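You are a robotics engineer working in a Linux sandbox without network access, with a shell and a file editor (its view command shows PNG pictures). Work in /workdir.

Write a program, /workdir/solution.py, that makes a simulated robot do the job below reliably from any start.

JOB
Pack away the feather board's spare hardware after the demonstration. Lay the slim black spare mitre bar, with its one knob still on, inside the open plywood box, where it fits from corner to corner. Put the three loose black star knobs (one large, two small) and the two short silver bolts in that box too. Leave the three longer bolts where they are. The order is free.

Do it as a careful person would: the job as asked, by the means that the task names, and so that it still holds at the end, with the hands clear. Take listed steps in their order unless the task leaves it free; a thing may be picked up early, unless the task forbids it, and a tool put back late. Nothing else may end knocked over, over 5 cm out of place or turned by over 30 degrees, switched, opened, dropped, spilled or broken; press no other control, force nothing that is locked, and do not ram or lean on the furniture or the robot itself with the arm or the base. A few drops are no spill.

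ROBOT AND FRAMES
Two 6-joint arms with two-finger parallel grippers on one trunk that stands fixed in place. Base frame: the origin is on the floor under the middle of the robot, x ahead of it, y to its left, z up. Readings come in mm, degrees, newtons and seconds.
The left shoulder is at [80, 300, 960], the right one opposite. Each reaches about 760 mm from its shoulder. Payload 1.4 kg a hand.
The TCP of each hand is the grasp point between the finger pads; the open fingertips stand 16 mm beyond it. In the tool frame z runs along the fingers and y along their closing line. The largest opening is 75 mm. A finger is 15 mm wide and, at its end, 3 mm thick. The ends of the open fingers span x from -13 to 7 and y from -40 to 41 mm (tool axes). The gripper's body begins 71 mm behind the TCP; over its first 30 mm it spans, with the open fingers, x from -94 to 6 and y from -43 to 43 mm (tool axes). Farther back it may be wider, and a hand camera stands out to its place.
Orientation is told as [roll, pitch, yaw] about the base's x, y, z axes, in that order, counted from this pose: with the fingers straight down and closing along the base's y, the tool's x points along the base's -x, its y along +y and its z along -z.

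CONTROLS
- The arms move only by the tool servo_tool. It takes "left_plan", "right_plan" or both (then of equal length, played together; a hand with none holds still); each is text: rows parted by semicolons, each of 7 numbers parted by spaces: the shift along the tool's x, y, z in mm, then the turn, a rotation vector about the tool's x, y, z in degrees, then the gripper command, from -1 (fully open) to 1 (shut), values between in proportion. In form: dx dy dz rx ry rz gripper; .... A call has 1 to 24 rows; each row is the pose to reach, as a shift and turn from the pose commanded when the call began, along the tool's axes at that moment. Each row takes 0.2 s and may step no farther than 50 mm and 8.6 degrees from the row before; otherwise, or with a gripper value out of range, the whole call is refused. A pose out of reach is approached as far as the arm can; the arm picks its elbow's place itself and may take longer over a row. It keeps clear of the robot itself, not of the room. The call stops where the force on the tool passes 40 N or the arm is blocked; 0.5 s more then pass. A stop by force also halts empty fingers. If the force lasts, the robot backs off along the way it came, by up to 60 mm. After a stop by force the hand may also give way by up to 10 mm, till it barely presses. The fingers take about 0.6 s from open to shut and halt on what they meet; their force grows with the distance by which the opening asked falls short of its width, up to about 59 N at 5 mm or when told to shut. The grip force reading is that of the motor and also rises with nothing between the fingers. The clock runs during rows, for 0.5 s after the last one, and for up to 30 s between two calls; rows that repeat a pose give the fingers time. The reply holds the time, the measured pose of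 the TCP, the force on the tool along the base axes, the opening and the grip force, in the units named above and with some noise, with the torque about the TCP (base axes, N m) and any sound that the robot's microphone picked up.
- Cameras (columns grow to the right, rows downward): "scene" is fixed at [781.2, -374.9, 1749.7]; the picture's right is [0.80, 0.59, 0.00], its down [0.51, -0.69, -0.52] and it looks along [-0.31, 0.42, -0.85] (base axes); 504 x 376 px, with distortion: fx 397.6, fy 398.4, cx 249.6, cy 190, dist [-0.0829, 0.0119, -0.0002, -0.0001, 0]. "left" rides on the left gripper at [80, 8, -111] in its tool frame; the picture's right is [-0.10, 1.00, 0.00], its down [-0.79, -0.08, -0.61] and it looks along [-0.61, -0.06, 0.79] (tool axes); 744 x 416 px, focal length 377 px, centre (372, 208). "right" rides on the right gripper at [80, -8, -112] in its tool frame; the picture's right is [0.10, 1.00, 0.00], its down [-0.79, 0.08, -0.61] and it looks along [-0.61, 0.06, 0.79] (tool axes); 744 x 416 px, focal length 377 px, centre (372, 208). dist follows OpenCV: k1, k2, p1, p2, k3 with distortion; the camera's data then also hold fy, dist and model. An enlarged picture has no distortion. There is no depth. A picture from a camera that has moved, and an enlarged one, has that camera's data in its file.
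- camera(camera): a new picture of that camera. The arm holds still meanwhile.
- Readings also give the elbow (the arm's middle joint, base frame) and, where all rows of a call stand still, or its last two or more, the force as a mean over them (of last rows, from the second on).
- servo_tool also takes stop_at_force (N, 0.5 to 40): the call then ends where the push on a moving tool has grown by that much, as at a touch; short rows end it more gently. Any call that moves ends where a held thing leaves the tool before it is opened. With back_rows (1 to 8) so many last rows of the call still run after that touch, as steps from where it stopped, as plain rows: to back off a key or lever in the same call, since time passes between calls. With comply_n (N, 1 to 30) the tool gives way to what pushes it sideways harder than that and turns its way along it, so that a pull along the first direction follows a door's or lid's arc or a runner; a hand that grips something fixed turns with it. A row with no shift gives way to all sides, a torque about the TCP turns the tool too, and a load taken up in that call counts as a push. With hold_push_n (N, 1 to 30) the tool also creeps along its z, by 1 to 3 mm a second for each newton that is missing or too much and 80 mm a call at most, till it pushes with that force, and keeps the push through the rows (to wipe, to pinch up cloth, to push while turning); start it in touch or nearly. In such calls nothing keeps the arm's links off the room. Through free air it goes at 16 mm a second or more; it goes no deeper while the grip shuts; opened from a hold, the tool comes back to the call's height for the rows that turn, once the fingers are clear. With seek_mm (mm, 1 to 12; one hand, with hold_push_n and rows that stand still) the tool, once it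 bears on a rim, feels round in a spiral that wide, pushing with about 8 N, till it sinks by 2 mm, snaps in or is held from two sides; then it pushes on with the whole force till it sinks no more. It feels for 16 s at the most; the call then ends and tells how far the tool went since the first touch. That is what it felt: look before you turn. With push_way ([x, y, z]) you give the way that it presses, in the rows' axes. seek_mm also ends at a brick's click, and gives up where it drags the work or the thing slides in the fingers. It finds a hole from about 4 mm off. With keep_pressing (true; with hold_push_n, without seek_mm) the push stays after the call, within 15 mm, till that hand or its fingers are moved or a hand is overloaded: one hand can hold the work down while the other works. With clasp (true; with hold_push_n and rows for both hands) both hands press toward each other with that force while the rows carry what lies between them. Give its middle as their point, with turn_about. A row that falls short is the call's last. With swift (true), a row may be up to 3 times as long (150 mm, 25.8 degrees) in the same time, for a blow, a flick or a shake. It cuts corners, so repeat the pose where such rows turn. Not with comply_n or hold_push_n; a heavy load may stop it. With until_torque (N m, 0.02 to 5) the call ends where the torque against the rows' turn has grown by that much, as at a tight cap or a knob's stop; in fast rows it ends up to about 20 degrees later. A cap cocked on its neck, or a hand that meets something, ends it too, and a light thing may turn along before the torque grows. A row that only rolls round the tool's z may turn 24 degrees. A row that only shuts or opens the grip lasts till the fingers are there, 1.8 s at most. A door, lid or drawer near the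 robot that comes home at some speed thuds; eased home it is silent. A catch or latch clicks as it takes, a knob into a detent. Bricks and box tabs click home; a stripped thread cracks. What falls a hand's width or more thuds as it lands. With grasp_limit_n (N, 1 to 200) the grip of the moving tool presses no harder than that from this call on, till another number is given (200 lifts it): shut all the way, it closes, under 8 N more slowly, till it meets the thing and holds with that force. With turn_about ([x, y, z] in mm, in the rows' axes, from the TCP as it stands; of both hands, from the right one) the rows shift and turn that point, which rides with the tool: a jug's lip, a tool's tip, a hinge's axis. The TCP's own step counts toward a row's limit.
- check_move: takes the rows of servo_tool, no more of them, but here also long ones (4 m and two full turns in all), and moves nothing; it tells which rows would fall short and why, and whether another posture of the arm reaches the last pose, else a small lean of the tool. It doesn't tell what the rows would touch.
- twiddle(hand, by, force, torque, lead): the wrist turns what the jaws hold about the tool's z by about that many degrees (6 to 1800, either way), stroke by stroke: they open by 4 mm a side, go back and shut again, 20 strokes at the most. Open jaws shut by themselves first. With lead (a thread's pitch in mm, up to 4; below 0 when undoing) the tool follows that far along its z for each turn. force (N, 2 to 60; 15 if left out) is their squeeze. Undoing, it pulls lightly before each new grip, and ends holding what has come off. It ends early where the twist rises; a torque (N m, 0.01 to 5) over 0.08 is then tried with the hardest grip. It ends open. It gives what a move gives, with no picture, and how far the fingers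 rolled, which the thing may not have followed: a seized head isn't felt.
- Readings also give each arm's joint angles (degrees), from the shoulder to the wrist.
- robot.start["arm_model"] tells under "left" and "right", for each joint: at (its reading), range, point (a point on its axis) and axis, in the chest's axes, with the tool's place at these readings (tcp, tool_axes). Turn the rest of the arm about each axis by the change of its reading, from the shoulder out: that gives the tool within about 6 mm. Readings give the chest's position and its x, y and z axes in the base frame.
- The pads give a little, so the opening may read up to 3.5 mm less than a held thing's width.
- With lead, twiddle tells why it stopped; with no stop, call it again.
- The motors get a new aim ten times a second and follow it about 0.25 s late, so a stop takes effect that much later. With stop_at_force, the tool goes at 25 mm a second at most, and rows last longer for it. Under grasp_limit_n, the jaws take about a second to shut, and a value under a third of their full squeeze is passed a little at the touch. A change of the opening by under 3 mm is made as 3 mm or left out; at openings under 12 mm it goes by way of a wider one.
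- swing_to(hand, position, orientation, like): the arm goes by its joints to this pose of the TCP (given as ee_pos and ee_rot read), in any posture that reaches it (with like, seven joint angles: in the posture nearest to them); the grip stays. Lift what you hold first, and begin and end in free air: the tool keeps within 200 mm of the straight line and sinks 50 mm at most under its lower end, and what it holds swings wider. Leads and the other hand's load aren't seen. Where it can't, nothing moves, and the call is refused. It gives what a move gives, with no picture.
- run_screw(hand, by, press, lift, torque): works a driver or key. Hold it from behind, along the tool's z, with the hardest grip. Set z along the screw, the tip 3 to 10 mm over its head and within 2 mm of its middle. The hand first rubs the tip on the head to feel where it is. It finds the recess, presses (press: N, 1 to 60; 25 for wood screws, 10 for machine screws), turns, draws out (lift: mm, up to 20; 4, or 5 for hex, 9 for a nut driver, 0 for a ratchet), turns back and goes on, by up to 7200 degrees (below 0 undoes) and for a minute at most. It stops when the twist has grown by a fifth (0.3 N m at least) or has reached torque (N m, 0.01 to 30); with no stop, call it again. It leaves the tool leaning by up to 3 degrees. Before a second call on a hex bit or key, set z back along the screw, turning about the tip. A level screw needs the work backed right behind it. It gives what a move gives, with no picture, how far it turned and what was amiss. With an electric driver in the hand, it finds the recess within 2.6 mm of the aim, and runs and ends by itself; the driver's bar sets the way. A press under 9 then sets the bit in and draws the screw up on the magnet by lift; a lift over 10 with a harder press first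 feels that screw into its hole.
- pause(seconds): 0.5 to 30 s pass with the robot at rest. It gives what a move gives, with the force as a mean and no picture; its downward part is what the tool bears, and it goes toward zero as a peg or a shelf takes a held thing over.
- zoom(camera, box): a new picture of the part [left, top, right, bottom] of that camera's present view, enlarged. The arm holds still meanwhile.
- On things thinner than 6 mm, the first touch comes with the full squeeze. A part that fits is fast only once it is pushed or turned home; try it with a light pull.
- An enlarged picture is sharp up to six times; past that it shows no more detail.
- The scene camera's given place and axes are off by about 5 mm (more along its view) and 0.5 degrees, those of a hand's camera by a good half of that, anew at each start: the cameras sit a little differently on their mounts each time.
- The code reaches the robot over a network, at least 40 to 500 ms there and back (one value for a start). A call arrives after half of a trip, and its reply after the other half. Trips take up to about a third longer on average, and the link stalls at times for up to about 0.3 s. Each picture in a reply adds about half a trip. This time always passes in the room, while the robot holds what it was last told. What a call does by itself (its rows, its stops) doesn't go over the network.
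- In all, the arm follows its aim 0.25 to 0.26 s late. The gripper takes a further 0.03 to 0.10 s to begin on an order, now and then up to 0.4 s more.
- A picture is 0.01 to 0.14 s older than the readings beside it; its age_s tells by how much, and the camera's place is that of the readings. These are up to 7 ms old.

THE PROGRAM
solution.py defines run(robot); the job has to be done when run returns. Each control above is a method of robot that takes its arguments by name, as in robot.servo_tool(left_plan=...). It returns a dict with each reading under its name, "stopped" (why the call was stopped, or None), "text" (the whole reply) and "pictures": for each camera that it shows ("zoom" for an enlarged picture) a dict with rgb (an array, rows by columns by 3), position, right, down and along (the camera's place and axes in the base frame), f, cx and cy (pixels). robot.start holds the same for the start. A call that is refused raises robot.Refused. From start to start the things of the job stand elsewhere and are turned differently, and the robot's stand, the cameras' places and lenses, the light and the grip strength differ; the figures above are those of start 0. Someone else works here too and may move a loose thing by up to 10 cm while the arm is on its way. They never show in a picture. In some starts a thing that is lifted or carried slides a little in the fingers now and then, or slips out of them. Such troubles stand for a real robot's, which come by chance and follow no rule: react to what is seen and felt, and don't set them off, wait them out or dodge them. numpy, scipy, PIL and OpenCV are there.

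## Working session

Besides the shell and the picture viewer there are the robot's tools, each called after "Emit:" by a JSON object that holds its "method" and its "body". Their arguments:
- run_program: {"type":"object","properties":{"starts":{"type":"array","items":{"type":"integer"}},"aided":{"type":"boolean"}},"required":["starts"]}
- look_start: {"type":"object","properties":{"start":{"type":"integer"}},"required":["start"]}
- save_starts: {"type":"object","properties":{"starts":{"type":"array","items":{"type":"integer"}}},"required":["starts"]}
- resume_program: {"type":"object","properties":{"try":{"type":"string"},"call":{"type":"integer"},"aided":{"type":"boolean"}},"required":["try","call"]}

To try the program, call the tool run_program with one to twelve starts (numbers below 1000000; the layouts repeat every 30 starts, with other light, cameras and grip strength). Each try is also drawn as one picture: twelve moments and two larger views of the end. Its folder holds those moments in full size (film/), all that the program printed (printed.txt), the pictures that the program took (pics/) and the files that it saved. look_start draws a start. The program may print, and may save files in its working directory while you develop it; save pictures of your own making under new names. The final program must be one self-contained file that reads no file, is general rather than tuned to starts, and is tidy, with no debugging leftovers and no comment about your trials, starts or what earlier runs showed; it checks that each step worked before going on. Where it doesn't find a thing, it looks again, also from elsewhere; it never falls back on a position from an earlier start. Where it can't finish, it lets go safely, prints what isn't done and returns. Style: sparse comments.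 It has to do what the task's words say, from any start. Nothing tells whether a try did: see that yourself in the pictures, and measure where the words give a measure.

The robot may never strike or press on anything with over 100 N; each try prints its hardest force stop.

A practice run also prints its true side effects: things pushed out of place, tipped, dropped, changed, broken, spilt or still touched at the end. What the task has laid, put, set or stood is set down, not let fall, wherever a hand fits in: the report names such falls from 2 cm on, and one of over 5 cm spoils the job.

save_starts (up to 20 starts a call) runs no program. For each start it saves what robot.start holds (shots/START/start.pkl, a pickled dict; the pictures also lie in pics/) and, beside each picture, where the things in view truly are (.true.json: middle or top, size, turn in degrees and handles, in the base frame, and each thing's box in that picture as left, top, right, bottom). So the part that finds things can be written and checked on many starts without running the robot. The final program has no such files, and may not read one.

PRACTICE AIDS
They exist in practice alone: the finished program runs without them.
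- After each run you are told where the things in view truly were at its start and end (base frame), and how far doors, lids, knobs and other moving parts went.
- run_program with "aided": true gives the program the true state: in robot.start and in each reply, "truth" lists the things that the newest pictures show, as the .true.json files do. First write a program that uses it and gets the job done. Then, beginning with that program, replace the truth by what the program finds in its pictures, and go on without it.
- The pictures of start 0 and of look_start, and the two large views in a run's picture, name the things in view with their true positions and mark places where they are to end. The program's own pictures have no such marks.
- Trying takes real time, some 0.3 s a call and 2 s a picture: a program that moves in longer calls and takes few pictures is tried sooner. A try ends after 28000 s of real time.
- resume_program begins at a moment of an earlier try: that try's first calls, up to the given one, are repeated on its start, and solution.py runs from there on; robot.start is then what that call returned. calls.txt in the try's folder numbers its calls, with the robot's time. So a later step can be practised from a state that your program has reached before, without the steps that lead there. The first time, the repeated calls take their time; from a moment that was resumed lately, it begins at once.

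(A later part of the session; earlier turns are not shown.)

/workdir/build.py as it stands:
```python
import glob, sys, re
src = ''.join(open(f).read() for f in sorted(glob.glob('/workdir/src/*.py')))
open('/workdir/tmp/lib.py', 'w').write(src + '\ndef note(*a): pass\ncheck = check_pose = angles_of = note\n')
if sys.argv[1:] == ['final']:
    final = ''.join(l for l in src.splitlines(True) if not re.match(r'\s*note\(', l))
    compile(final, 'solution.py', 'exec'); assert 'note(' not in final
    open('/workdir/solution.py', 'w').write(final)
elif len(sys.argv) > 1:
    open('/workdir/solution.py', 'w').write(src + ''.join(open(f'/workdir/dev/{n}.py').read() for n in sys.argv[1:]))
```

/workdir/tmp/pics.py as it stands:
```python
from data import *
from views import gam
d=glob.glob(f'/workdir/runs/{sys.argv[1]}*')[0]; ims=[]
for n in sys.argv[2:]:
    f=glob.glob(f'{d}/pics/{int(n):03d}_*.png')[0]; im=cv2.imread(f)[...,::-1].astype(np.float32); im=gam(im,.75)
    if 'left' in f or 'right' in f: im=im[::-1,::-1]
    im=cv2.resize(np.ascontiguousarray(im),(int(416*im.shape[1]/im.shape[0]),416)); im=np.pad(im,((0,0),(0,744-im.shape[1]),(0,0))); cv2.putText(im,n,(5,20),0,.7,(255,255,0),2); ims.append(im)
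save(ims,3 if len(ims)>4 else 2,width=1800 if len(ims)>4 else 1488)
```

Emit:
{"method": "run_program", "body": {"starts": [128,129,130,131]}}

```text
start 128: the program ran to its end; ended at 492 s after 293 calls; force stops 0; side effects: none; picture: runs/071_start128/film.png
truly, at the start (base frame, mm): spare mitre bar middle [639.0, 127.0, 918.0], turned 144.0 degrees; plywood box top [608.0, -63.0, 875.0], turned -88.0 degrees; large star knob middle [627.0, 210.0, 905.0], turned 110.0 degrees; plywood box middle [608.0, -63.0, 901.0], turned -88.0 degrees; small four-lobed knob middle [628.0, -335.0, 883.0], turned 156.0 degrees; small four-lobed knob middle [570.0, 309.0, 903.0], turned 30.0 degrees; short hex bolt middle [512.0, 103.0, 894.0], turned 179.0 degrees; short hex bolt middle [502.0, -218.0, 874.0], turned -180.0 degrees; threaded star knob middle [568.0, 178.0, 918.0], turned 144.0 degrees; tall board far knob middle [620.0, -227.0, 1013.0], turned to 0.0 degrees (shut 0.0, open 270.0); walnut panel middle [677.0, 208.0, 880.0], turned 88.0 degrees; hex bolt middle [685.0, 183.0, 894.0], turned -94.0 degrees; hex bolt middle [702.0, 210.0, 894.0], turned -102.0 degrees; hex bolt middle [708.0, 230.0, 894.0], turned -116.0 degrees; plywood board middle [644.0, 553.0, 879.0], turned 90.0 degrees; tall board comb middle [746.0, -262.0, 939.0], slid to 0.0 (shut 0.0, open 9.0)
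truly, at the end (base frame, mm): spare mitre bar middle [616.0, -55.0, 903.0], turned 130.0 degrees; plywood box top [609.0, -61.0, 875.0], turned -88.0 degrees; large star knob middle [607.0, -119.0, 890.0], turned 100.0 degrees; plywood box middle [609.0, -61.0, 901.0], turned -88.0 degrees; small four-lobed knob middle [589.0, -65.0, 890.0], turned -178.0 degrees; small four-lobed knob middle [638.0, -22.0, 888.0], turned -45.0 degrees; short hex bolt middle [628.0, -103.0, 880.0], turned 68.0 degrees; short hex bolt middle [664.0, -61.0, 880.0], turned 50.0 degrees; fence lock lever middle [327.0, 438.0, 772.0], turned to -0.0 degrees (shut 0.0, open 70.0); tall board far knob middle [620.0, -227.0, 1013.0], turned to 0.0 degrees (shut 0.0, open 270.0); teal board fifth feather middle [565.0, 683.0, 880.0], turned to 0.0 degrees (shut 0.0, open 14.0); plywood board middle [644.0, 553.0, 879.0], turned 90.0 degrees
truly, parts that move: tall board far knob turns from 0 (shut) to 270 (open) degrees: 0 at the start, 0 to 0 on the way, 0 at the end; tall board comb slides from 0 (shut) to 9 (open) mm: 0 at the start, 0 to 0 on the way, 0 at the end; hold-down arm turns from 0 (shut) to 60 (open) degrees: -0 at the start, -0 to -0 on the way, -0 at the end; teal board fifth feather turns from 0 (shut) to 14 (open) degrees: 0 at the start, 0 to 0 on the way, 0 at the end; tall board near knob turns from 0 (shut) to 270 (open) degrees: 0 at the start, 0 to 0 on the way, 0 at the end; fence lock lever turns from 0 (shut) to 70 (open) degrees: -0 at the start, -0 to -0 on the way, -0 at the end; tall board side knob turns from 0 (shut) to 270 (open) degrees: 0 at the start, 0 to 0 on the way, 0 at the end; small board magnet knob turns from 0 (shut) to 180 (open) degrees: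 -0 at the start, -0 to -0 on the way, -0 at the end
The bar, three knobs and two short bolts are in the box.

start 129: the program ran to its end; ended at 426 s after 298 calls; force stops 0; side effects: none; picture: runs/071_start129/film.png
truly, at the start (base frame, mm): spare mitre bar middle [639.0, 177.0, 918.0], turned 144.0 degrees; plywood box top [623.0, -21.0, 875.0], turned -176.0 degrees; large star knob middle [627.0, 260.0, 905.0], turned 110.0 degrees; plywood box middle [623.0, -21.0, 901.0], turned -176.0 degrees; small four-lobed knob middle [522.0, -299.0, 883.0], turned -46.0 degrees; small four-lobed knob middle [547.0, 320.0, 903.0], turned 152.0 degrees; short hex bolt middle [512.0, 153.0, 894.0], turned 179.0 degrees; short hex bolt middle [502.0, -168.0, 874.0], turned -180.0 degrees; threaded star knob middle [568.0, 228.0, 918.0], turned 144.0 degrees; walnut panel middle [677.0, 258.0, 880.0], turned 88.0 degrees; tall board far knob middle [620.0, -177.0, 1013.0], turned to 0.0 degrees (shut 0.0, open 270.0); hex bolt middle [685.0, 233.0, 894.0], turned -94.0 degrees; hex bolt middle [702.0, 260.0, 894.0], turned -102.0 degrees; hex bolt middle [708.0, 280.0, 894.0], turned -116.0 degrees; tall board comb middle [746.0, -212.0, 939.0], slid to 0.0 (shut 0.0, open 9.0); tall black feather board middle [747.0, -177.0, 944.0], turned -180.0 degrees
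truly, at the end (base frame, mm): spare mitre bar middle [625.0, -26.0, 903.0], turned 146.0 degrees; plywood box top [623.0, -23.0, 875.0], turned -176.0 degrees; large star knob middle [625.0, -49.0, 890.0], turned 100.0 degrees; plywood box middle [623.0, -23.0, 901.0], turned -176.0 degrees; small four-lobed knob middle [642.0, 24.0, 888.0], turned -23.0 degrees; small four-lobed knob middle [570.0, -81.0, 888.0], turned 118.0 degrees; short hex bolt middle [571.0, -45.0, 880.0], turned -142.0 degrees; short hex bolt middle [575.0, -14.0, 884.0], turned -76.0 degrees; fence lock lever middle [327.0, 488.0, 772.0], turned to -0.0 degrees (shut 0.0, open 70.0); tall board far knob middle [620.0, -177.0, 1013.0], turned to 0.0 degrees (shut 0.0, open 270.0)
truly, parts that move: tall board far knob turns from 0 (shut) to 270 (open) degrees: 0 at the start, 0 to 0 on the way, 0 at the end; tall board comb slides from 0 (shut) to 9 (open) mm: 0 at the start, 0 to 0 on the way, 0 at the end; hold-down arm turns from 0 (shut) to 60 (open) degrees: -0 at the start, -0 to -0 on the way, -0 at the end; tall board near knob turns from 0 (shut) to 270 (open) degrees: 0 at the start, 0 to 0 on the way, 0 at the end; fence lock lever turns from 0 (shut) to 70 (open) degrees: -0 at the start, -0 to -0 on the way, -0 at the end; tall board side knob turns from 0 (shut) to 270 (open) degrees: 0 at the start, 0 to 0 on the way, 0 at the end; flat board far knob turns from 0 (shut) to 270 (open) degrees: 0 at the start, 0 to 0 on the way, 0 at the end; small board magnet knob turns from 0 (shut) to 180 (open) degrees: -0 at the start, -0 to -0 on the way, -0 at the end
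Setback: the small knob has moved
The bar, three knobs and two short bolts are in the box.

start 130: the program ran to its end; ended at 538 s after 307 calls; force stops 0; side effects: none; picture: runs/071_start130/film.png
truly, at the start (base frame, mm): spare mitre bar middle [639.0, 127.0, 918.0], turned 144.0 degrees; plywood box top [597.0, -60.0, 875.0], turned 172.0 degrees; large star knob middle [627.0, 210.0, 905.0], turned 110.0 degrees; plywood box middle [597.0, -60.0, 901.0], turned 172.0 degrees; small four-lobed knob middle [548.0, -375.0, 883.0], turned 152.0 degrees; small four-lobed knob middle [619.0, 304.0, 903.0], turned 53.0 degrees; short hex bolt middle [512.0, 103.0, 894.0], turned 179.0 degrees; short hex bolt middle [502.0, -218.0, 874.0], turned -180.0 degrees; fence lock lever middle [327.0, 438.0, 772.0], turned to -0.0 degrees (shut 0.0, open 70.0); threaded star knob middle [568.0, 178.0, 918.0], turned 144.0 degrees; tall board far knob middle [620.0, -227.0, 1013.0], turned to 0.0 degrees (shut 0.0, open 270.0); walnut panel middle [677.0, 208.0, 880.0], turned 88.0 degrees; hex bolt middle [685.0, 183.0, 894.0], turned -94.0 degrees; hex bolt middle [702.0, 210.0, 894.0], turned -102.0 degrees; hex bolt middle [708.0, 230.0, 894.0], turned -116.0 degrees; plywood board middle [644.0, 553.0, 879.0], turned 90.0 degrees
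truly, at the end (base frame, mm): spare mitre bar middle [600.0, -66.0, 903.0], turned 135.0 degrees; plywood box top [597.0, -60.0, 875.0], turned 172.0 degrees; large star knob middle [590.0, -85.0, 890.0], turned 83.0 degrees; plywood box middle [597.0, -60.0, 901.0], turned 172.0 degrees; small four-lobed knob middle [640.0, -34.0, 888.0], turned -165.0 degrees; small four-lobed knob middle [538.0, -93.0, 888.0], turned 41.0 degrees; short hex bolt middle [600.0, -15.0, 880.0], turned -120.0 degrees; fence lock lever middle [327.0, 438.0, 772.0], turned to -0.0 degrees (shut 0.0, open 70.0); tall board far knob middle [620.0, -227.0, 1013.0], turned to 0.0 degrees (shut 0.0, open 270.0); teal board fifth feather middle [565.0, 683.0, 880.0], turned to 0.0 degrees (shut 0.0, open 14.0); plywood board middle [644.0, 553.0, 879.0], turned 90.0 degrees; teal board fourth feather middle [589.0, 683.0, 880.0], turned to 0.0 degrees (shut 0.0, open 14.0)
truly, parts that move: fence lock lever turns from 0 (shut) to 70 (open) degrees: -0 at the start, -0 to -0 on the way, -0 at the end; tall board far knob turns from 0 (shut) to 270 (open) degrees: 0 at the start, 0 to 0 on the way, 0 at the end; tall board comb slides from 0 (shut) to 9 (open) mm: 0 at the start, 0 to 0 on the way, 0 at the end; hold-down arm turns from 0 (shut) to 60 (open) degrees: -0 at the start, -0 to -0 on the way, -0 at the end; teal board fifth feather turns from 0 (shut) to 14 (open) degrees: 0 at the start, 0 to 0 on the way, 0 at the end; tall board near knob turns from 0 (shut) to 270 (open) degrees: 0 at the start, 0 to 0 on the way, 0 at the end; tall board side knob turns from 0 (shut) to 270 (open) degrees: 0 at the start, 0 to 0 on the way, 0 at the end; small board magnet knob turns from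 0 (shut) to 180 (open) degrees: -0 at the start, -0 to -0 on the way, -0 at the end
Setback: the fingers missed the small knob
The bar, three knobs and two short bolts are in the box.

start 131: the program ran to its end; ended at 382 s after 275 calls; force stops 0; side effects: none; picture: runs/071_start131/film.png
truly, at the start (base frame, mm): spare mitre bar middle [589.0, 177.0, 918.0], turned 144.0 degrees; plywood box top [510.0, -20.0, 875.0], turned 90.0 degrees; large star knob middle [577.0, 260.0, 905.0], turned 110.0 degrees; plywood box middle [510.0, -20.0, 901.0], turned 90.0 degrees; small four-lobed knob middle [597.0, -313.0, 883.0], turned -143.0 degrees; small four-lobed knob middle [560.0, 334.0, 903.0], turned 89.0 degrees; short hex bolt middle [462.0, 153.0, 894.0], turned 179.0 degrees; short hex bolt middle [452.0, -168.0, 874.0], turned -180.0 degrees; fence lock lever middle [277.0, 488.0, 772.0], turned to -0.0 degrees (shut 0.0, open 70.0); threaded star knob middle [518.0, 228.0, 918.0], turned 144.0 degrees; tall board far knob middle [570.0, -177.0, 1013.0], turned to 0.0 degrees (shut 0.0, open 270.0); tall board comb middle [696.0, -212.0, 939.0], slid to 0.0 (shut 0.0, open 9.0); walnut panel middle [627.0, 258.0, 880.0], turned 88.0 degrees; tall black feather board middle [697.0, -177.0, 944.0], turned -180.0 degrees; hex bolt middle [635.0, 233.0, 894.0], turned -94.0 degrees; hold-down arm middle [672.0, -179.0, 1041.0], turned to -0.0 degrees (shut 0.0, open 60.0)
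truly, at the end (base frame, mm): spare mitre bar middle [533.0, -18.0, 898.0], turned 129.0 degrees; plywood box top [510.0, -20.0, 875.0], turned 90.0 degrees; large star knob middle [485.0, -66.0, 890.0], turned 110.0 degrees; plywood box middle [510.0, -20.0, 901.0], turned 90.0 degrees; small four-lobed knob middle [561.0, -41.0, 888.0], turned -123.0 degrees; small four-lobed knob middle [559.0, 7.0, 888.0], turned 44.0 degrees; short hex bolt middle [467.0, -20.0, 880.0], turned -180.0 degrees; short hex bolt middle [530.0, 58.0, 879.0], turned 113.0 degrees; fence lock lever middle [277.0, 488.0, 772.0], turned to -0.0 degrees (shut 0.0, open 70.0); tall board far knob middle [570.0, -177.0, 1013.0], turned to 0.0 degrees (shut 0.0, open 270.0); plywood board middle [594.0, 603.0, 879.0], turned 90.0 degrees; teal board fifth feather middle [515.0, 733.0, 880.0], turned to 0.0 degrees (shut 0.0, open 14.0); walnut panel middle [627.0, 258.0, 880.0], turned 88.0 degrees; teal board fourth feather middle [539.0, 733.0, 880.0], turned to 0.0 degrees (shut 0.0, open 14.0)
truly, parts that move: fence lock lever turns from 0 (shut) to 70 (open) degrees: -0 at the start, -0 to -0 on the way, -0 at the end; tall board far knob turns from 0 (shut) to 270 (open) degrees: 0 at the start, 0 to 0 on the way, 0 at the end; tall board comb slides from 0 (shut) to 9 (open) mm: 0 at the start, 0 to 0 on the way, 0 at the end; hold-down arm turns from 0 (shut) to 60 (open) degrees: -0 at the start, -0 to -0 on the way, -0 at the end; tall board near knob turns from 0 (shut) to 270 (open) degrees: 0 at the start, 0 to 0 on the way, 0 at the end; teal board fifth feather turns from 0 (shut) to 14 (open) degrees: 0 at the start, 0 to 0 on the way, 0 at the end; teal board fourth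 feather turns from 0 (shut) to 14 (open) degrees: 0 at the start, 0 to 0 on the way, 0 at the end; tall board side knob turns from 0 (shut) to 270 (open) degrees: 0 at the start, 0 to 0 on the way, 0 at the end
The bar, three knobs and two short bolts are in the box.
```

View /workdir/runs/071_start130/film.png

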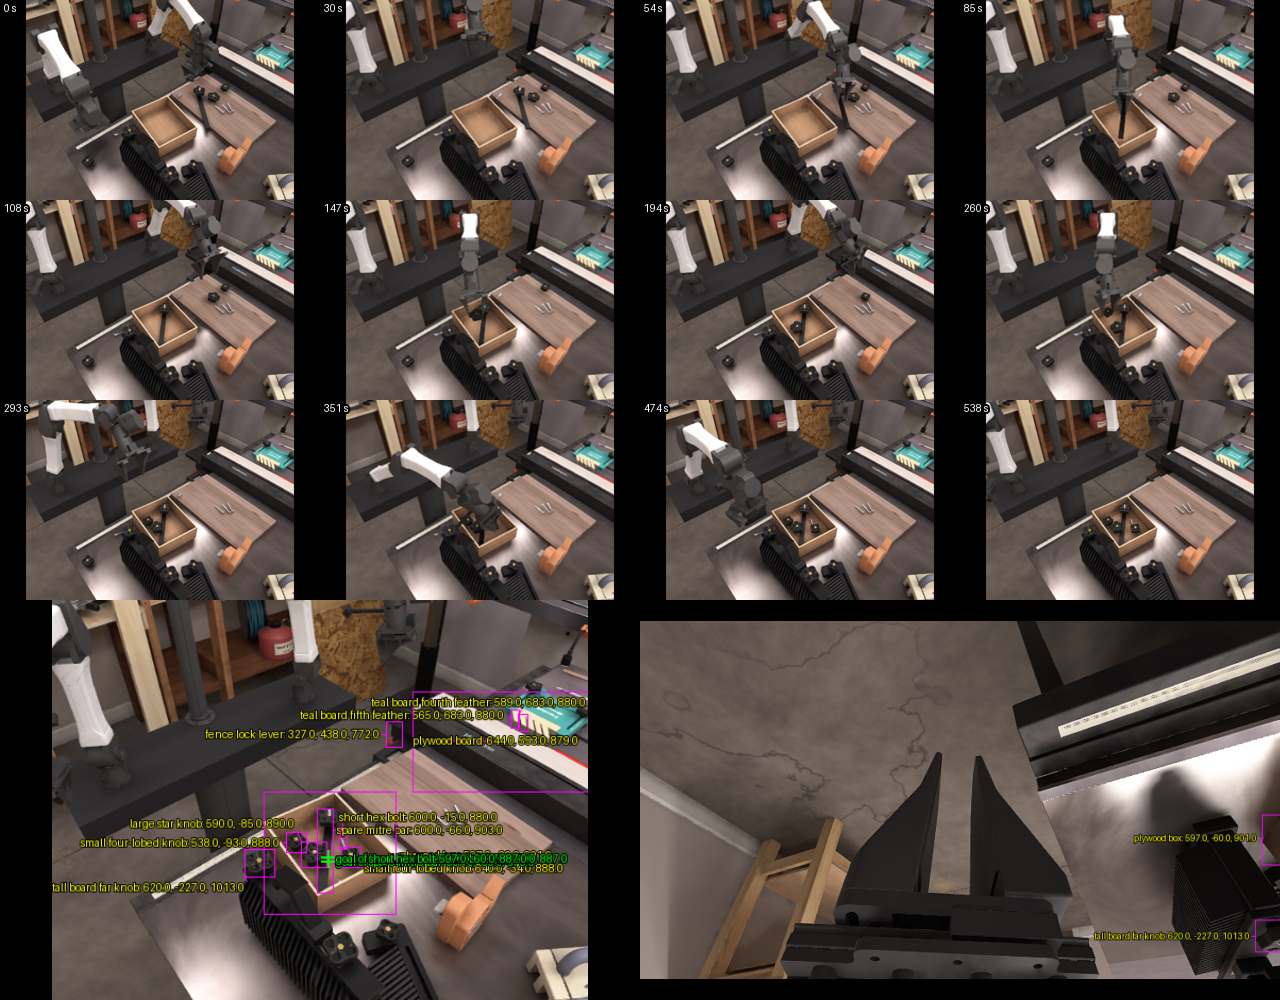

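View /workdir/runs/071_start131/film.png

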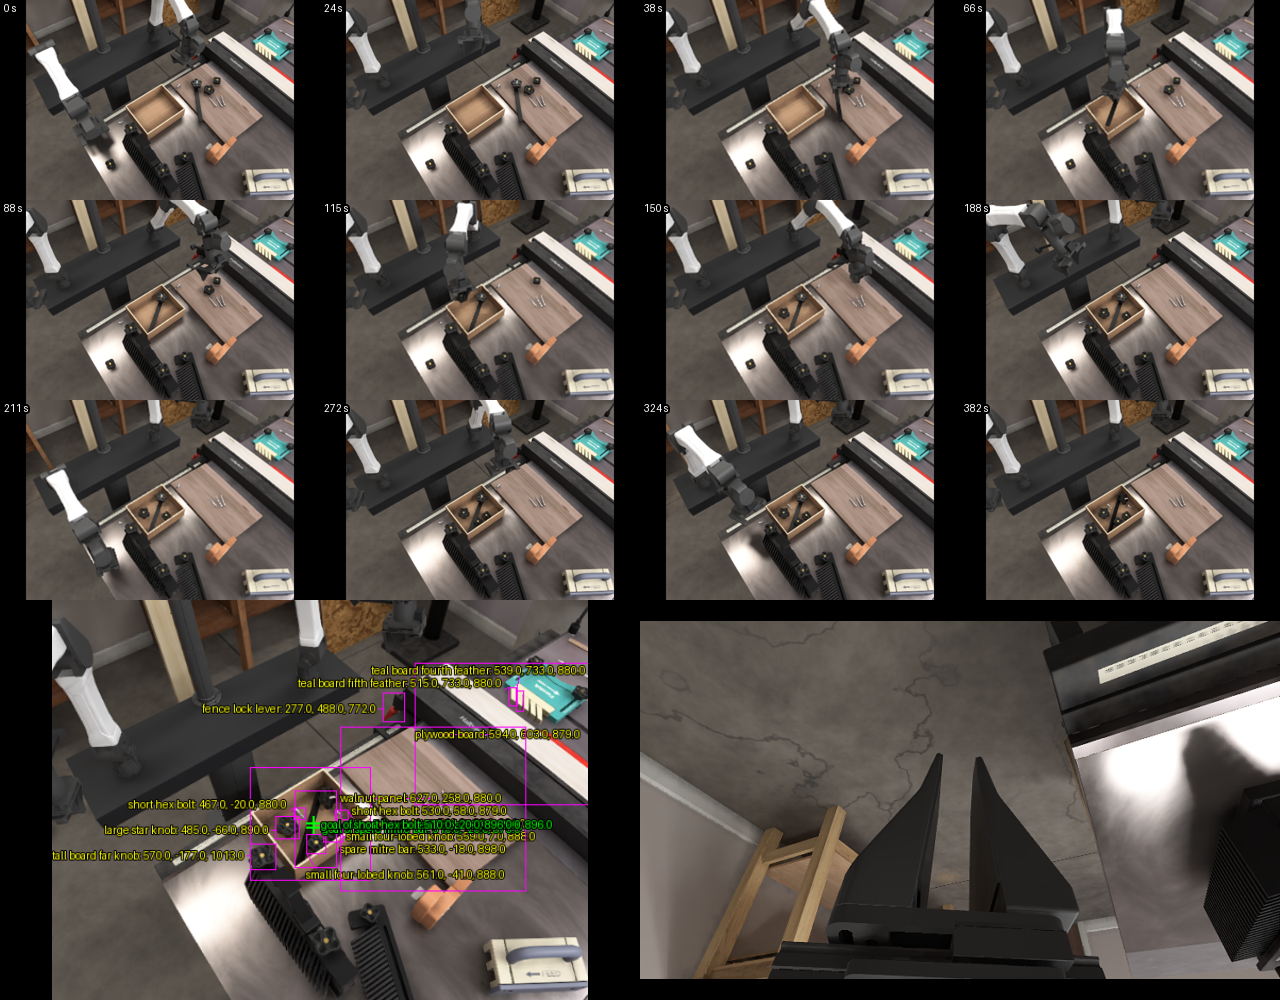

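```bash
cd /workdir && for s in 129 130 131; do echo == $s; tail -n 1 runs/071_start$s/calls.txt; ls runs/071_start$s/pics | grep png | tr '\n' ' '; echo; done; ls runs/071_start130 runs/071_start130/film
```

```text
== 129
298 425.6 s servo_tool
000_left.png 000_right.png 000_scene.png 006_scene.png 007_zoom.png 008_zoom.png 009_zoom.png 010_zoom.png 011_zoom.png 012_zoom.png 013_zoom.png 014_zoom.png 015_zoom.png 018_left.png 019_scene.png 021_left.png 022_scene.png 024_left.png 025_scene.png 027_left.png 028_scene.png 032_left.png 049_left.png 052_left.png 056_left.png 071_left.png 073_left.png 074_scene.png 080_left.png 092_left.png 095_left.png 098_left.png 114_left.png 117_left.png 118_scene.png 121_left.png 133_left.png 137_left.png 140_left.png 155_left.png 159_scene.png 160_zoom.png 161_zoom.png 162_zoom.png 163_zoom.png 164_zoom.png 165_zoom.png 166_zoom.png 167_zoom.png 168_zoom.png 170_right.png 171_scene.png 173_right.png 174_scene.png 176_right.png 177_scene.png 179_right.png 181_right.png 183_right.png 186_right.png 187_scene.png 190_right.png 193_scene.png 195_right.png 197_right.png 199_right.png 200_scene.png 203_right.png 216_right.png 219_right.png 221_right.png 235_right.png 238_scene.png 239_zoom.png 240_zoom.png 241_zoom.png 242_zoom.png 243_zoom.png 244_zoom.png 245_zoom.png 246_zoom.png 247_zoom.png 249_left.png 250_scene.png 254_left.png 268_left.png 270_left.png 274_left.png 293_right.png 294_scene.png 297_right.png 311_right.png 313_right.png 315_right.png 
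== 130
307 537.9 s servo_tool
000_left.png 000_right.png 000_scene.png 006_scene.png 007_zoom.png 008_zoom.png 009_zoom.png 010_zoom.png 011_zoom.png 012_zoom.png 013_zoom.png 014_zoom.png 016_zoom.png 019_left.png 020_scene.png 022_left.png 023_scene.png 025_left.png 026_scene.png 028_left.png 029_scene.png 033_left.png 048_left.png 051_left.png 056_left.png 071_left.png 073_left.png 074_scene.png 077_left.png 089_left.png 092_left.png 096_left.png 111_left.png 114_left.png 115_scene.png 120_left.png 135_scene.png 137_left.png 139_left.png 141_left.png 142_scene.png 145_left.png 157_left.png 161_left.png 163_left.png 181_left.png 186_right.png 187_scene.png 189_right.png 190_scene.png 192_right.png 193_scene.png 195_right.png 196_scene.png 199_right.png 211_right.png 215_right.png 219_right.png 238_right.png 241_scene.png 242_zoom.png 243_zoom.png 244_zoom.png 245_zoom.png 246_zoom.png 247_zoom.png 248_zoom.png 249_zoom.png 250_zoom.png 252_left.png 253_scene.png 256_left.png 272_left.png 274_left.png 276_left.png 292_scene.png 293_zoom.png 294_zoom.png 295_zoom.png 296_zoom.png 297_zoom.png 298_zoom.png 299_zoom.png 300_zoom.png 301_zoom.png 303_right.png 305_right.png 306_scene.png 309_right.png 321_right.png 323_right.png 325_right.png 
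== 131
275 381.5 s servo_tool
000_left.png 000_right.png 000_scene.png 006_scene.png 007_zoom.png 008_zoom.png 009_zoom.png 010_zoom.png 011_zoom.png 012_zoom.png 013_zoom.png 014_zoom.png 015_zoom.png 018_left.png 019_scene.png 021_left.png 022_scene.png 024_left.png 025_scene.png 027_left.png 028_scene.png 033_left.png 054_left.png 057_left.png 059_left.png 078_left.png 080_left.png 081_scene.png 084_left.png 099_left.png 102_left.png 105_left.png 119_left.png 121_left.png 122_scene.png 125_left.png 137_left.png 140_left.png 144_left.png 158_left.png 163_right.png 164_scene.png 166_right.png 167_scene.png 169_right.png 170_scene.png 172_right.png 173_scene.png 176_right.png 187_right.png 191_right.png 195_right.png 212_right.png 214_scene.png 215_zoom.png 216_zoom.png 217_zoom.png 218_zoom.png 219_zoom.png 220_zoom.png 221_zoom.png 222_zoom.png 223_zoom.png 225_left.png 226_scene.png 229_left.png 243_left.png 245_left.png 248_left.png 264_right.png 265_scene.png 268_right.png 283_right.png 285_right.png 288_right.png 
runs/071_start130:
calls.txt
film
film.png
pics
printed.txt
solution.py

runs/071_start130/film:
00_0s.png
01_30s.png
02_54s.png
03_85s.png
04_108s.png
05_147s.png
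06_194s.png
07_260s.png
08_293s.png
09_351s.png
10_474s.png
11_538s.png
```

```bash
cd /workdir/tmp && python3 pics.py 071_start130 114 120 137 145 157 325 && cp a.png a130.png && python3 pics.py 071_start131 245 248 283 285 288 && cp a.png a131.png && python3 - <<'E'
import cv2, glob, numpy as np
fs=sorted(glob.glob('/workdir/runs/071_start131/film/*.png'))[-2:]
ims=[cv2.imread(f) for f in fs]; print([i.shape for i in ims])
h,w=ims[0].shape[:2]
cv2.imwrite('/workdir/tmp/b131.png',np.hstack([cv2.resize(i[int(.38*h):int(.75*h),int(.33*w):int(.66*w)],None,fx=4,fy=4,interpolation=cv2.INTER_CUBIC) for i in ims]))
E
sed -n '95,135p' ../runs/071_start130/calls.txt | tr '\n' ';'
```

```text
[(400, 640, 3), (400, 640, 3)]
95 164.8 s servo_tool;96 165.2 s camera;97 165.8 s camera;98 169.3 s servo_tool;99 171.2 s servo_tool;100 172.3 s servo_tool;101 173.4 s servo_tool;102 173.8 s camera;103 175.1 s servo_tool;104 176.7 s servo_tool;105 178.2 s servo_tool;106 179.7 s servo_tool;107 180.8 s servo_tool;108 181.9 s servo_tool;109 183.0 s servo_tool;110 185.8 s servo_tool;111 187.4 s servo_tool;112 189.4 s servo_tool;113 191.0 s servo_tool;114 193.7 s servo_tool;115 194.1 s camera;116 198.1 s servo_tool;117 198.4 s camera;118 200.6 s servo_tool;119 201.0 s camera;120 203.5 s servo_tool;121 204.0 s camera;122 204.7 s camera;123 208.7 s servo_tool;124 210.5 s servo_tool;125 210.8 s camera;126 212.1 s servo_tool;127 213.6 s servo_tool;128 215.1 s servo_tool;129 216.7 s servo_tool;130 217.8 s servo_tool;131 219.0 s servo_tool;132 221.7 s servo_tool;133 223.2 s servo_tool;134 224.9 s servo_tool;135 227.2 s servo_tool;
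```

View /workdir/tmp/a130.png

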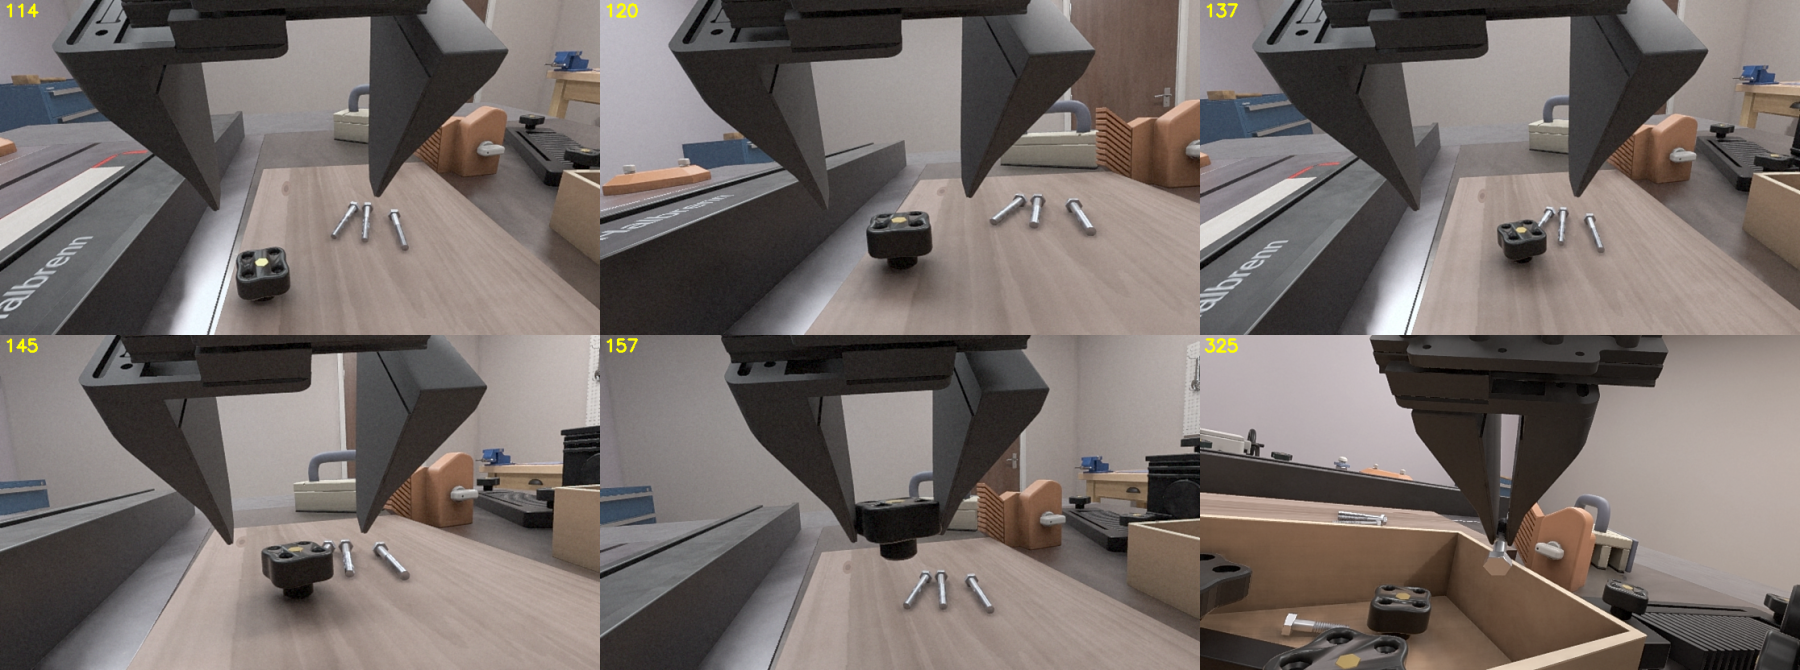

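View /workdir/tmp/a131.png

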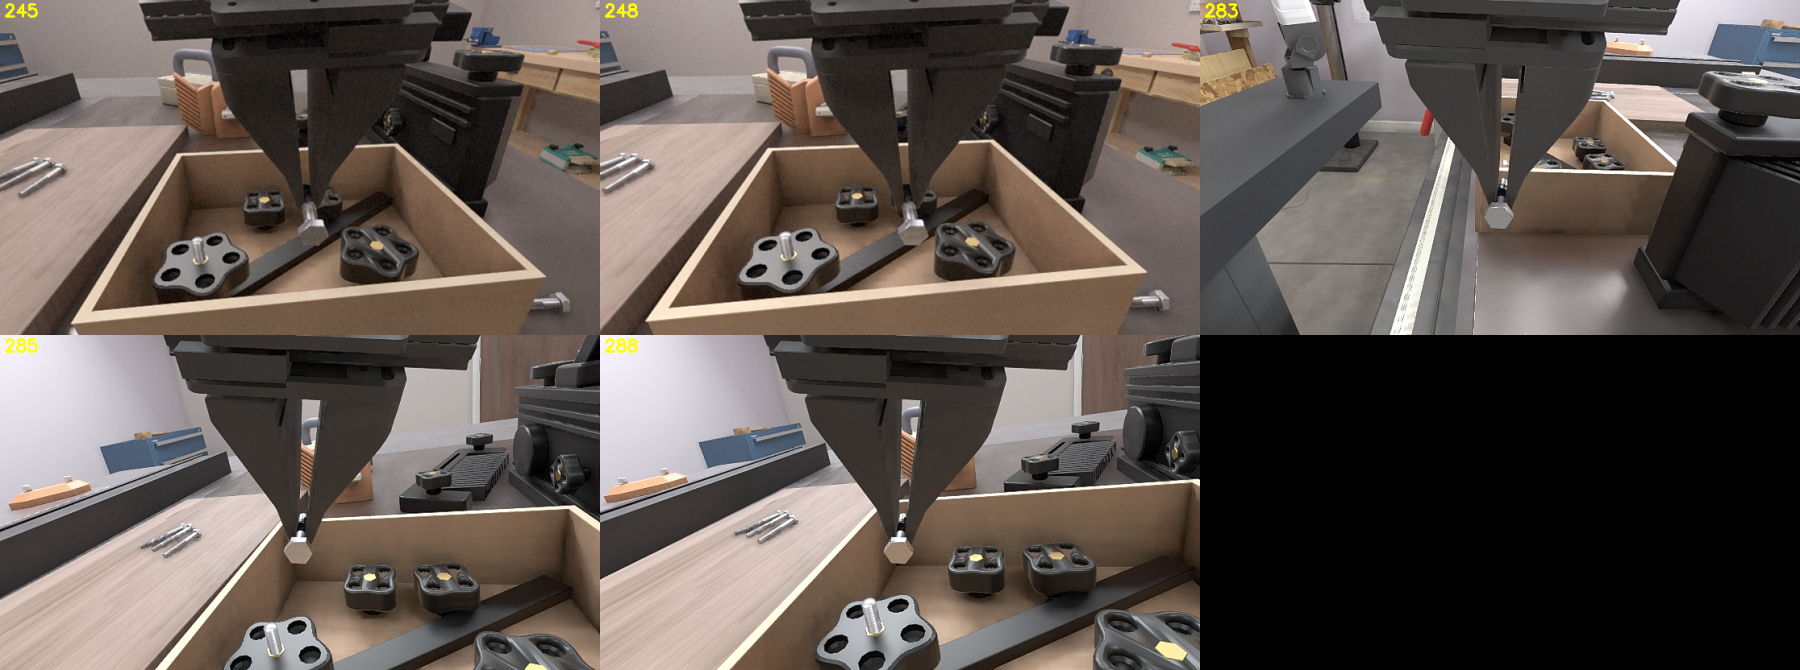

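View /workdir/tmp/b131.png

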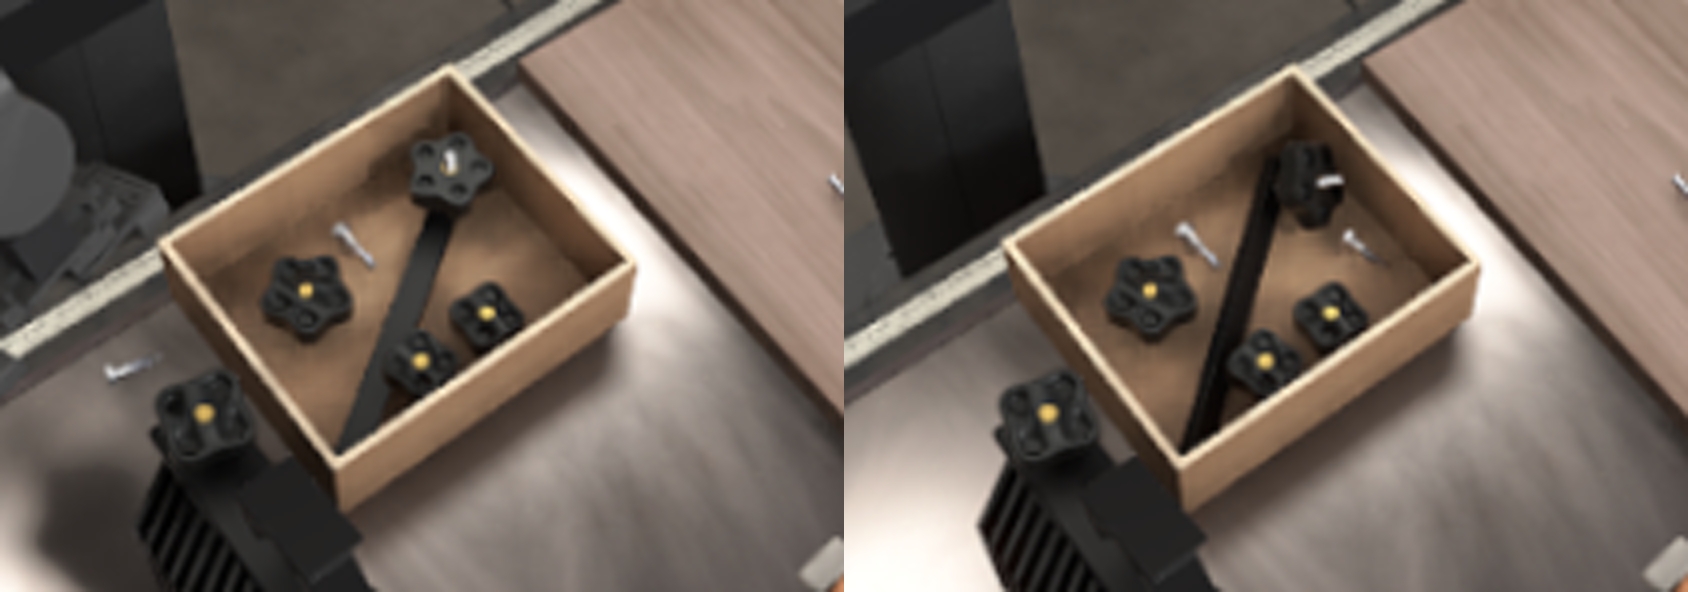

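```bash
cd /workdir
python3 build.py peek && echo built
```

```text
built
```

Emit:
{"method": "resume_program", "body": {"try": "runs/071_start130", "call": 307, "aided": true}}

```text
start 130: the program ran to its end; ended at 552 s after 7 calls; force stops 0; side effects: none; picture: runs/072_start130/film.png
truly, at the start (base frame, mm): spare mitre bar middle [639.0, 127.0, 918.0], turned 144.0 degrees; plywood box top [597.0, -60.0, 875.0], turned 172.0 degrees; large star knob middle [627.0, 210.0, 905.0], turned 110.0 degrees; plywood box middle [597.0, -60.0, 901.0], turned 172.0 degrees; small four-lobed knob middle [548.0, -375.0, 883.0], turned 152.0 degrees; small four-lobed knob middle [619.0, 304.0, 903.0], turned 53.0 degrees; short hex bolt middle [512.0, 103.0, 894.0], turned 179.0 degrees; short hex bolt middle [502.0, -218.0, 874.0], turned -180.0 degrees; fence lock lever middle [327.0, 438.0, 772.0], turned to -0.0 degrees (shut 0.0, open 70.0); threaded star knob middle [568.0, 178.0, 918.0], turned 144.0 degrees; tall board far knob middle [620.0, -227.0, 1013.0], turned to 0.0 degrees (shut 0.0, open 270.0); walnut panel middle [677.0, 208.0, 880.0], turned 88.0 degrees; hex bolt middle [685.0, 183.0, 894.0], turned -94.0 degrees; hex bolt middle [702.0, 210.0, 894.0], turned -102.0 degrees; hex bolt middle [708.0, 230.0, 894.0], turned -116.0 degrees; plywood board middle [644.0, 553.0, 879.0], turned 90.0 degrees
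truly, at the end (base frame, mm): spare mitre bar middle [600.0, -66.0, 903.0], turned 135.0 degrees; plywood box top [597.0, -60.0, 875.0], turned 172.0 degrees; large star knob middle [590.0, -85.0, 890.0], turned 83.0 degrees; plywood box middle [597.0, -60.0, 901.0], turned 172.0 degrees; small four-lobed knob middle [640.0, -34.0, 888.0], turned -165.0 degrees; small four-lobed knob middle [538.0, -93.0, 888.0], turned 41.0 degrees; short hex bolt middle [600.0, -15.0, 880.0], turned -120.0 degrees; short hex bolt middle [677.0, -77.0, 880.0], turned 152.0 degrees; fence lock lever middle [327.0, 438.0, 772.0], turned to -0.0 degrees (shut 0.0, open 70.0); tall board far knob middle [620.0, -227.0, 1013.0], turned to 0.0 degrees (shut 0.0, open 270.0); teal board fifth feather middle [565.0, 683.0, 880.0], turned to 0.0 degrees (shut 0.0, open 14.0); plywood board middle [644.0, 553.0, 879.0], turned 90.0 degrees; teal board fourth feather middle [589.0, 683.0, 880.0], turned to 0.0 degrees (shut 0.0, open 14.0)
truly, parts that move: fence lock lever turns from 0 (shut) to 70 (open) degrees: -0 at the start, -0 to -0 on the way, -0 at the end; tall board far knob turns from 0 (shut) to 270 (open) degrees: 0 at the start, 0 to 0 on the way, 0 at the end; tall board comb slides from 0 (shut) to 9 (open) mm: 0 at the start, 0 to 0 on the way, 0 at the end; hold-down arm turns from 0 (shut) to 60 (open) degrees: -0 at the start, -0 to -0 on the way, -0 at the end; teal board fifth feather turns from 0 (shut) to 14 (open) degrees: 0 at the start, 0 to 0 on the way, 0 at the end; tall board near knob turns from 0 (shut) to 270 (open) degrees: 0 at the start, 0 to 0 on the way, 0 at the end; flat board far knob turns from 0 (shut) to 270 (open) degrees: 0 at the start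, 0 to 0 on the way, 0 at the end; small board magnet knob turns from 0 (shut) to 180 (open) degrees: -0 at the start, -0 to -0 on the way, -0 at the end
short bolts (base frame: box frame) {(600, -15, 880): array([  3., -45., -53.]), (677, -77, 880): array([-82.,   6., -53.])}
```

```bash
cd /workdir && cp tmp/final_v5.py solution.py && cmp solution.py runs/071_start131/solution.py && echo "identical to the tried program" && python3 tmp/lint.py 2>&1 | tail -n 8; grep -nE "truth|open\(|pickle|np\.load|imread|imwrite|note\(" solution.py; grep -nE "^import|^from" solution.py; grep -n "#" solution.py | head -60
```

```text
identical to the tried program
undefined set()
unused globals []
long lines 0 lines 1994
5:import copy
6:from collections import namedtuple
8:import cv2
9:import numpy as np
10:from scipy.ndimage import map_coordinates
11:from scipy.optimize import least_squares
12:from scipy.spatial.transform import Rotation
22:# ---------------------------------------------------------------- geometry
121:# ---------------------------------------------------------------- shapes
128:# Upright solids: a rectangle x0, x1, y0, y1, grown by a radius, between two heights.
143:# How each kind is gripped: the place along it and the height, the range of widths that it reads
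144:# between the fingers, and the period of its equivalent headings.
268:# ---------------------------------------------------------------- kinematics
309:# ---------------------------------------------------------------- pictures
532:# ---------------------------------------------------------------- finding things
779:# ---------------------------------------------------------------- things that have fallen
885:        # With the bar's line found, try its knob at either end and on every side.
910:# ---------------------------------------------------------------- the arms
967:        # Near the straight elbow a degree gives little reach, so the reach counts instead.
1123:# ---------------------------------------------------------------- planning
1148:            # Its walls are so thin that passing right through them shows as a slight overlap.
1205:    # The heading that is square to the thing, how far it may be off, and the lean that suits the box.
1246:        # The opening tells whether the bar is held by its faces, its sides or its corners.
1270:    # Limits of x and y, tilt, slant and height above the floor, and what tilt and height cost.
1361:# ---------------------------------------------------------------- the room
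1489:# ---------------------------------------------------------------- the job
1504:    # ---- getting about
1553:    # ---- looking
1589:                # The rim's known height tells the camera's error along its view.
1613:        # A long bolt half hidden by a knob looks short, so the bolts are told apart only later.
1663:                # It can slide along the pads and turn about their closing line.
1800:    # ---- handling
1955:                    # Something may be wedged between the open fingers.
```

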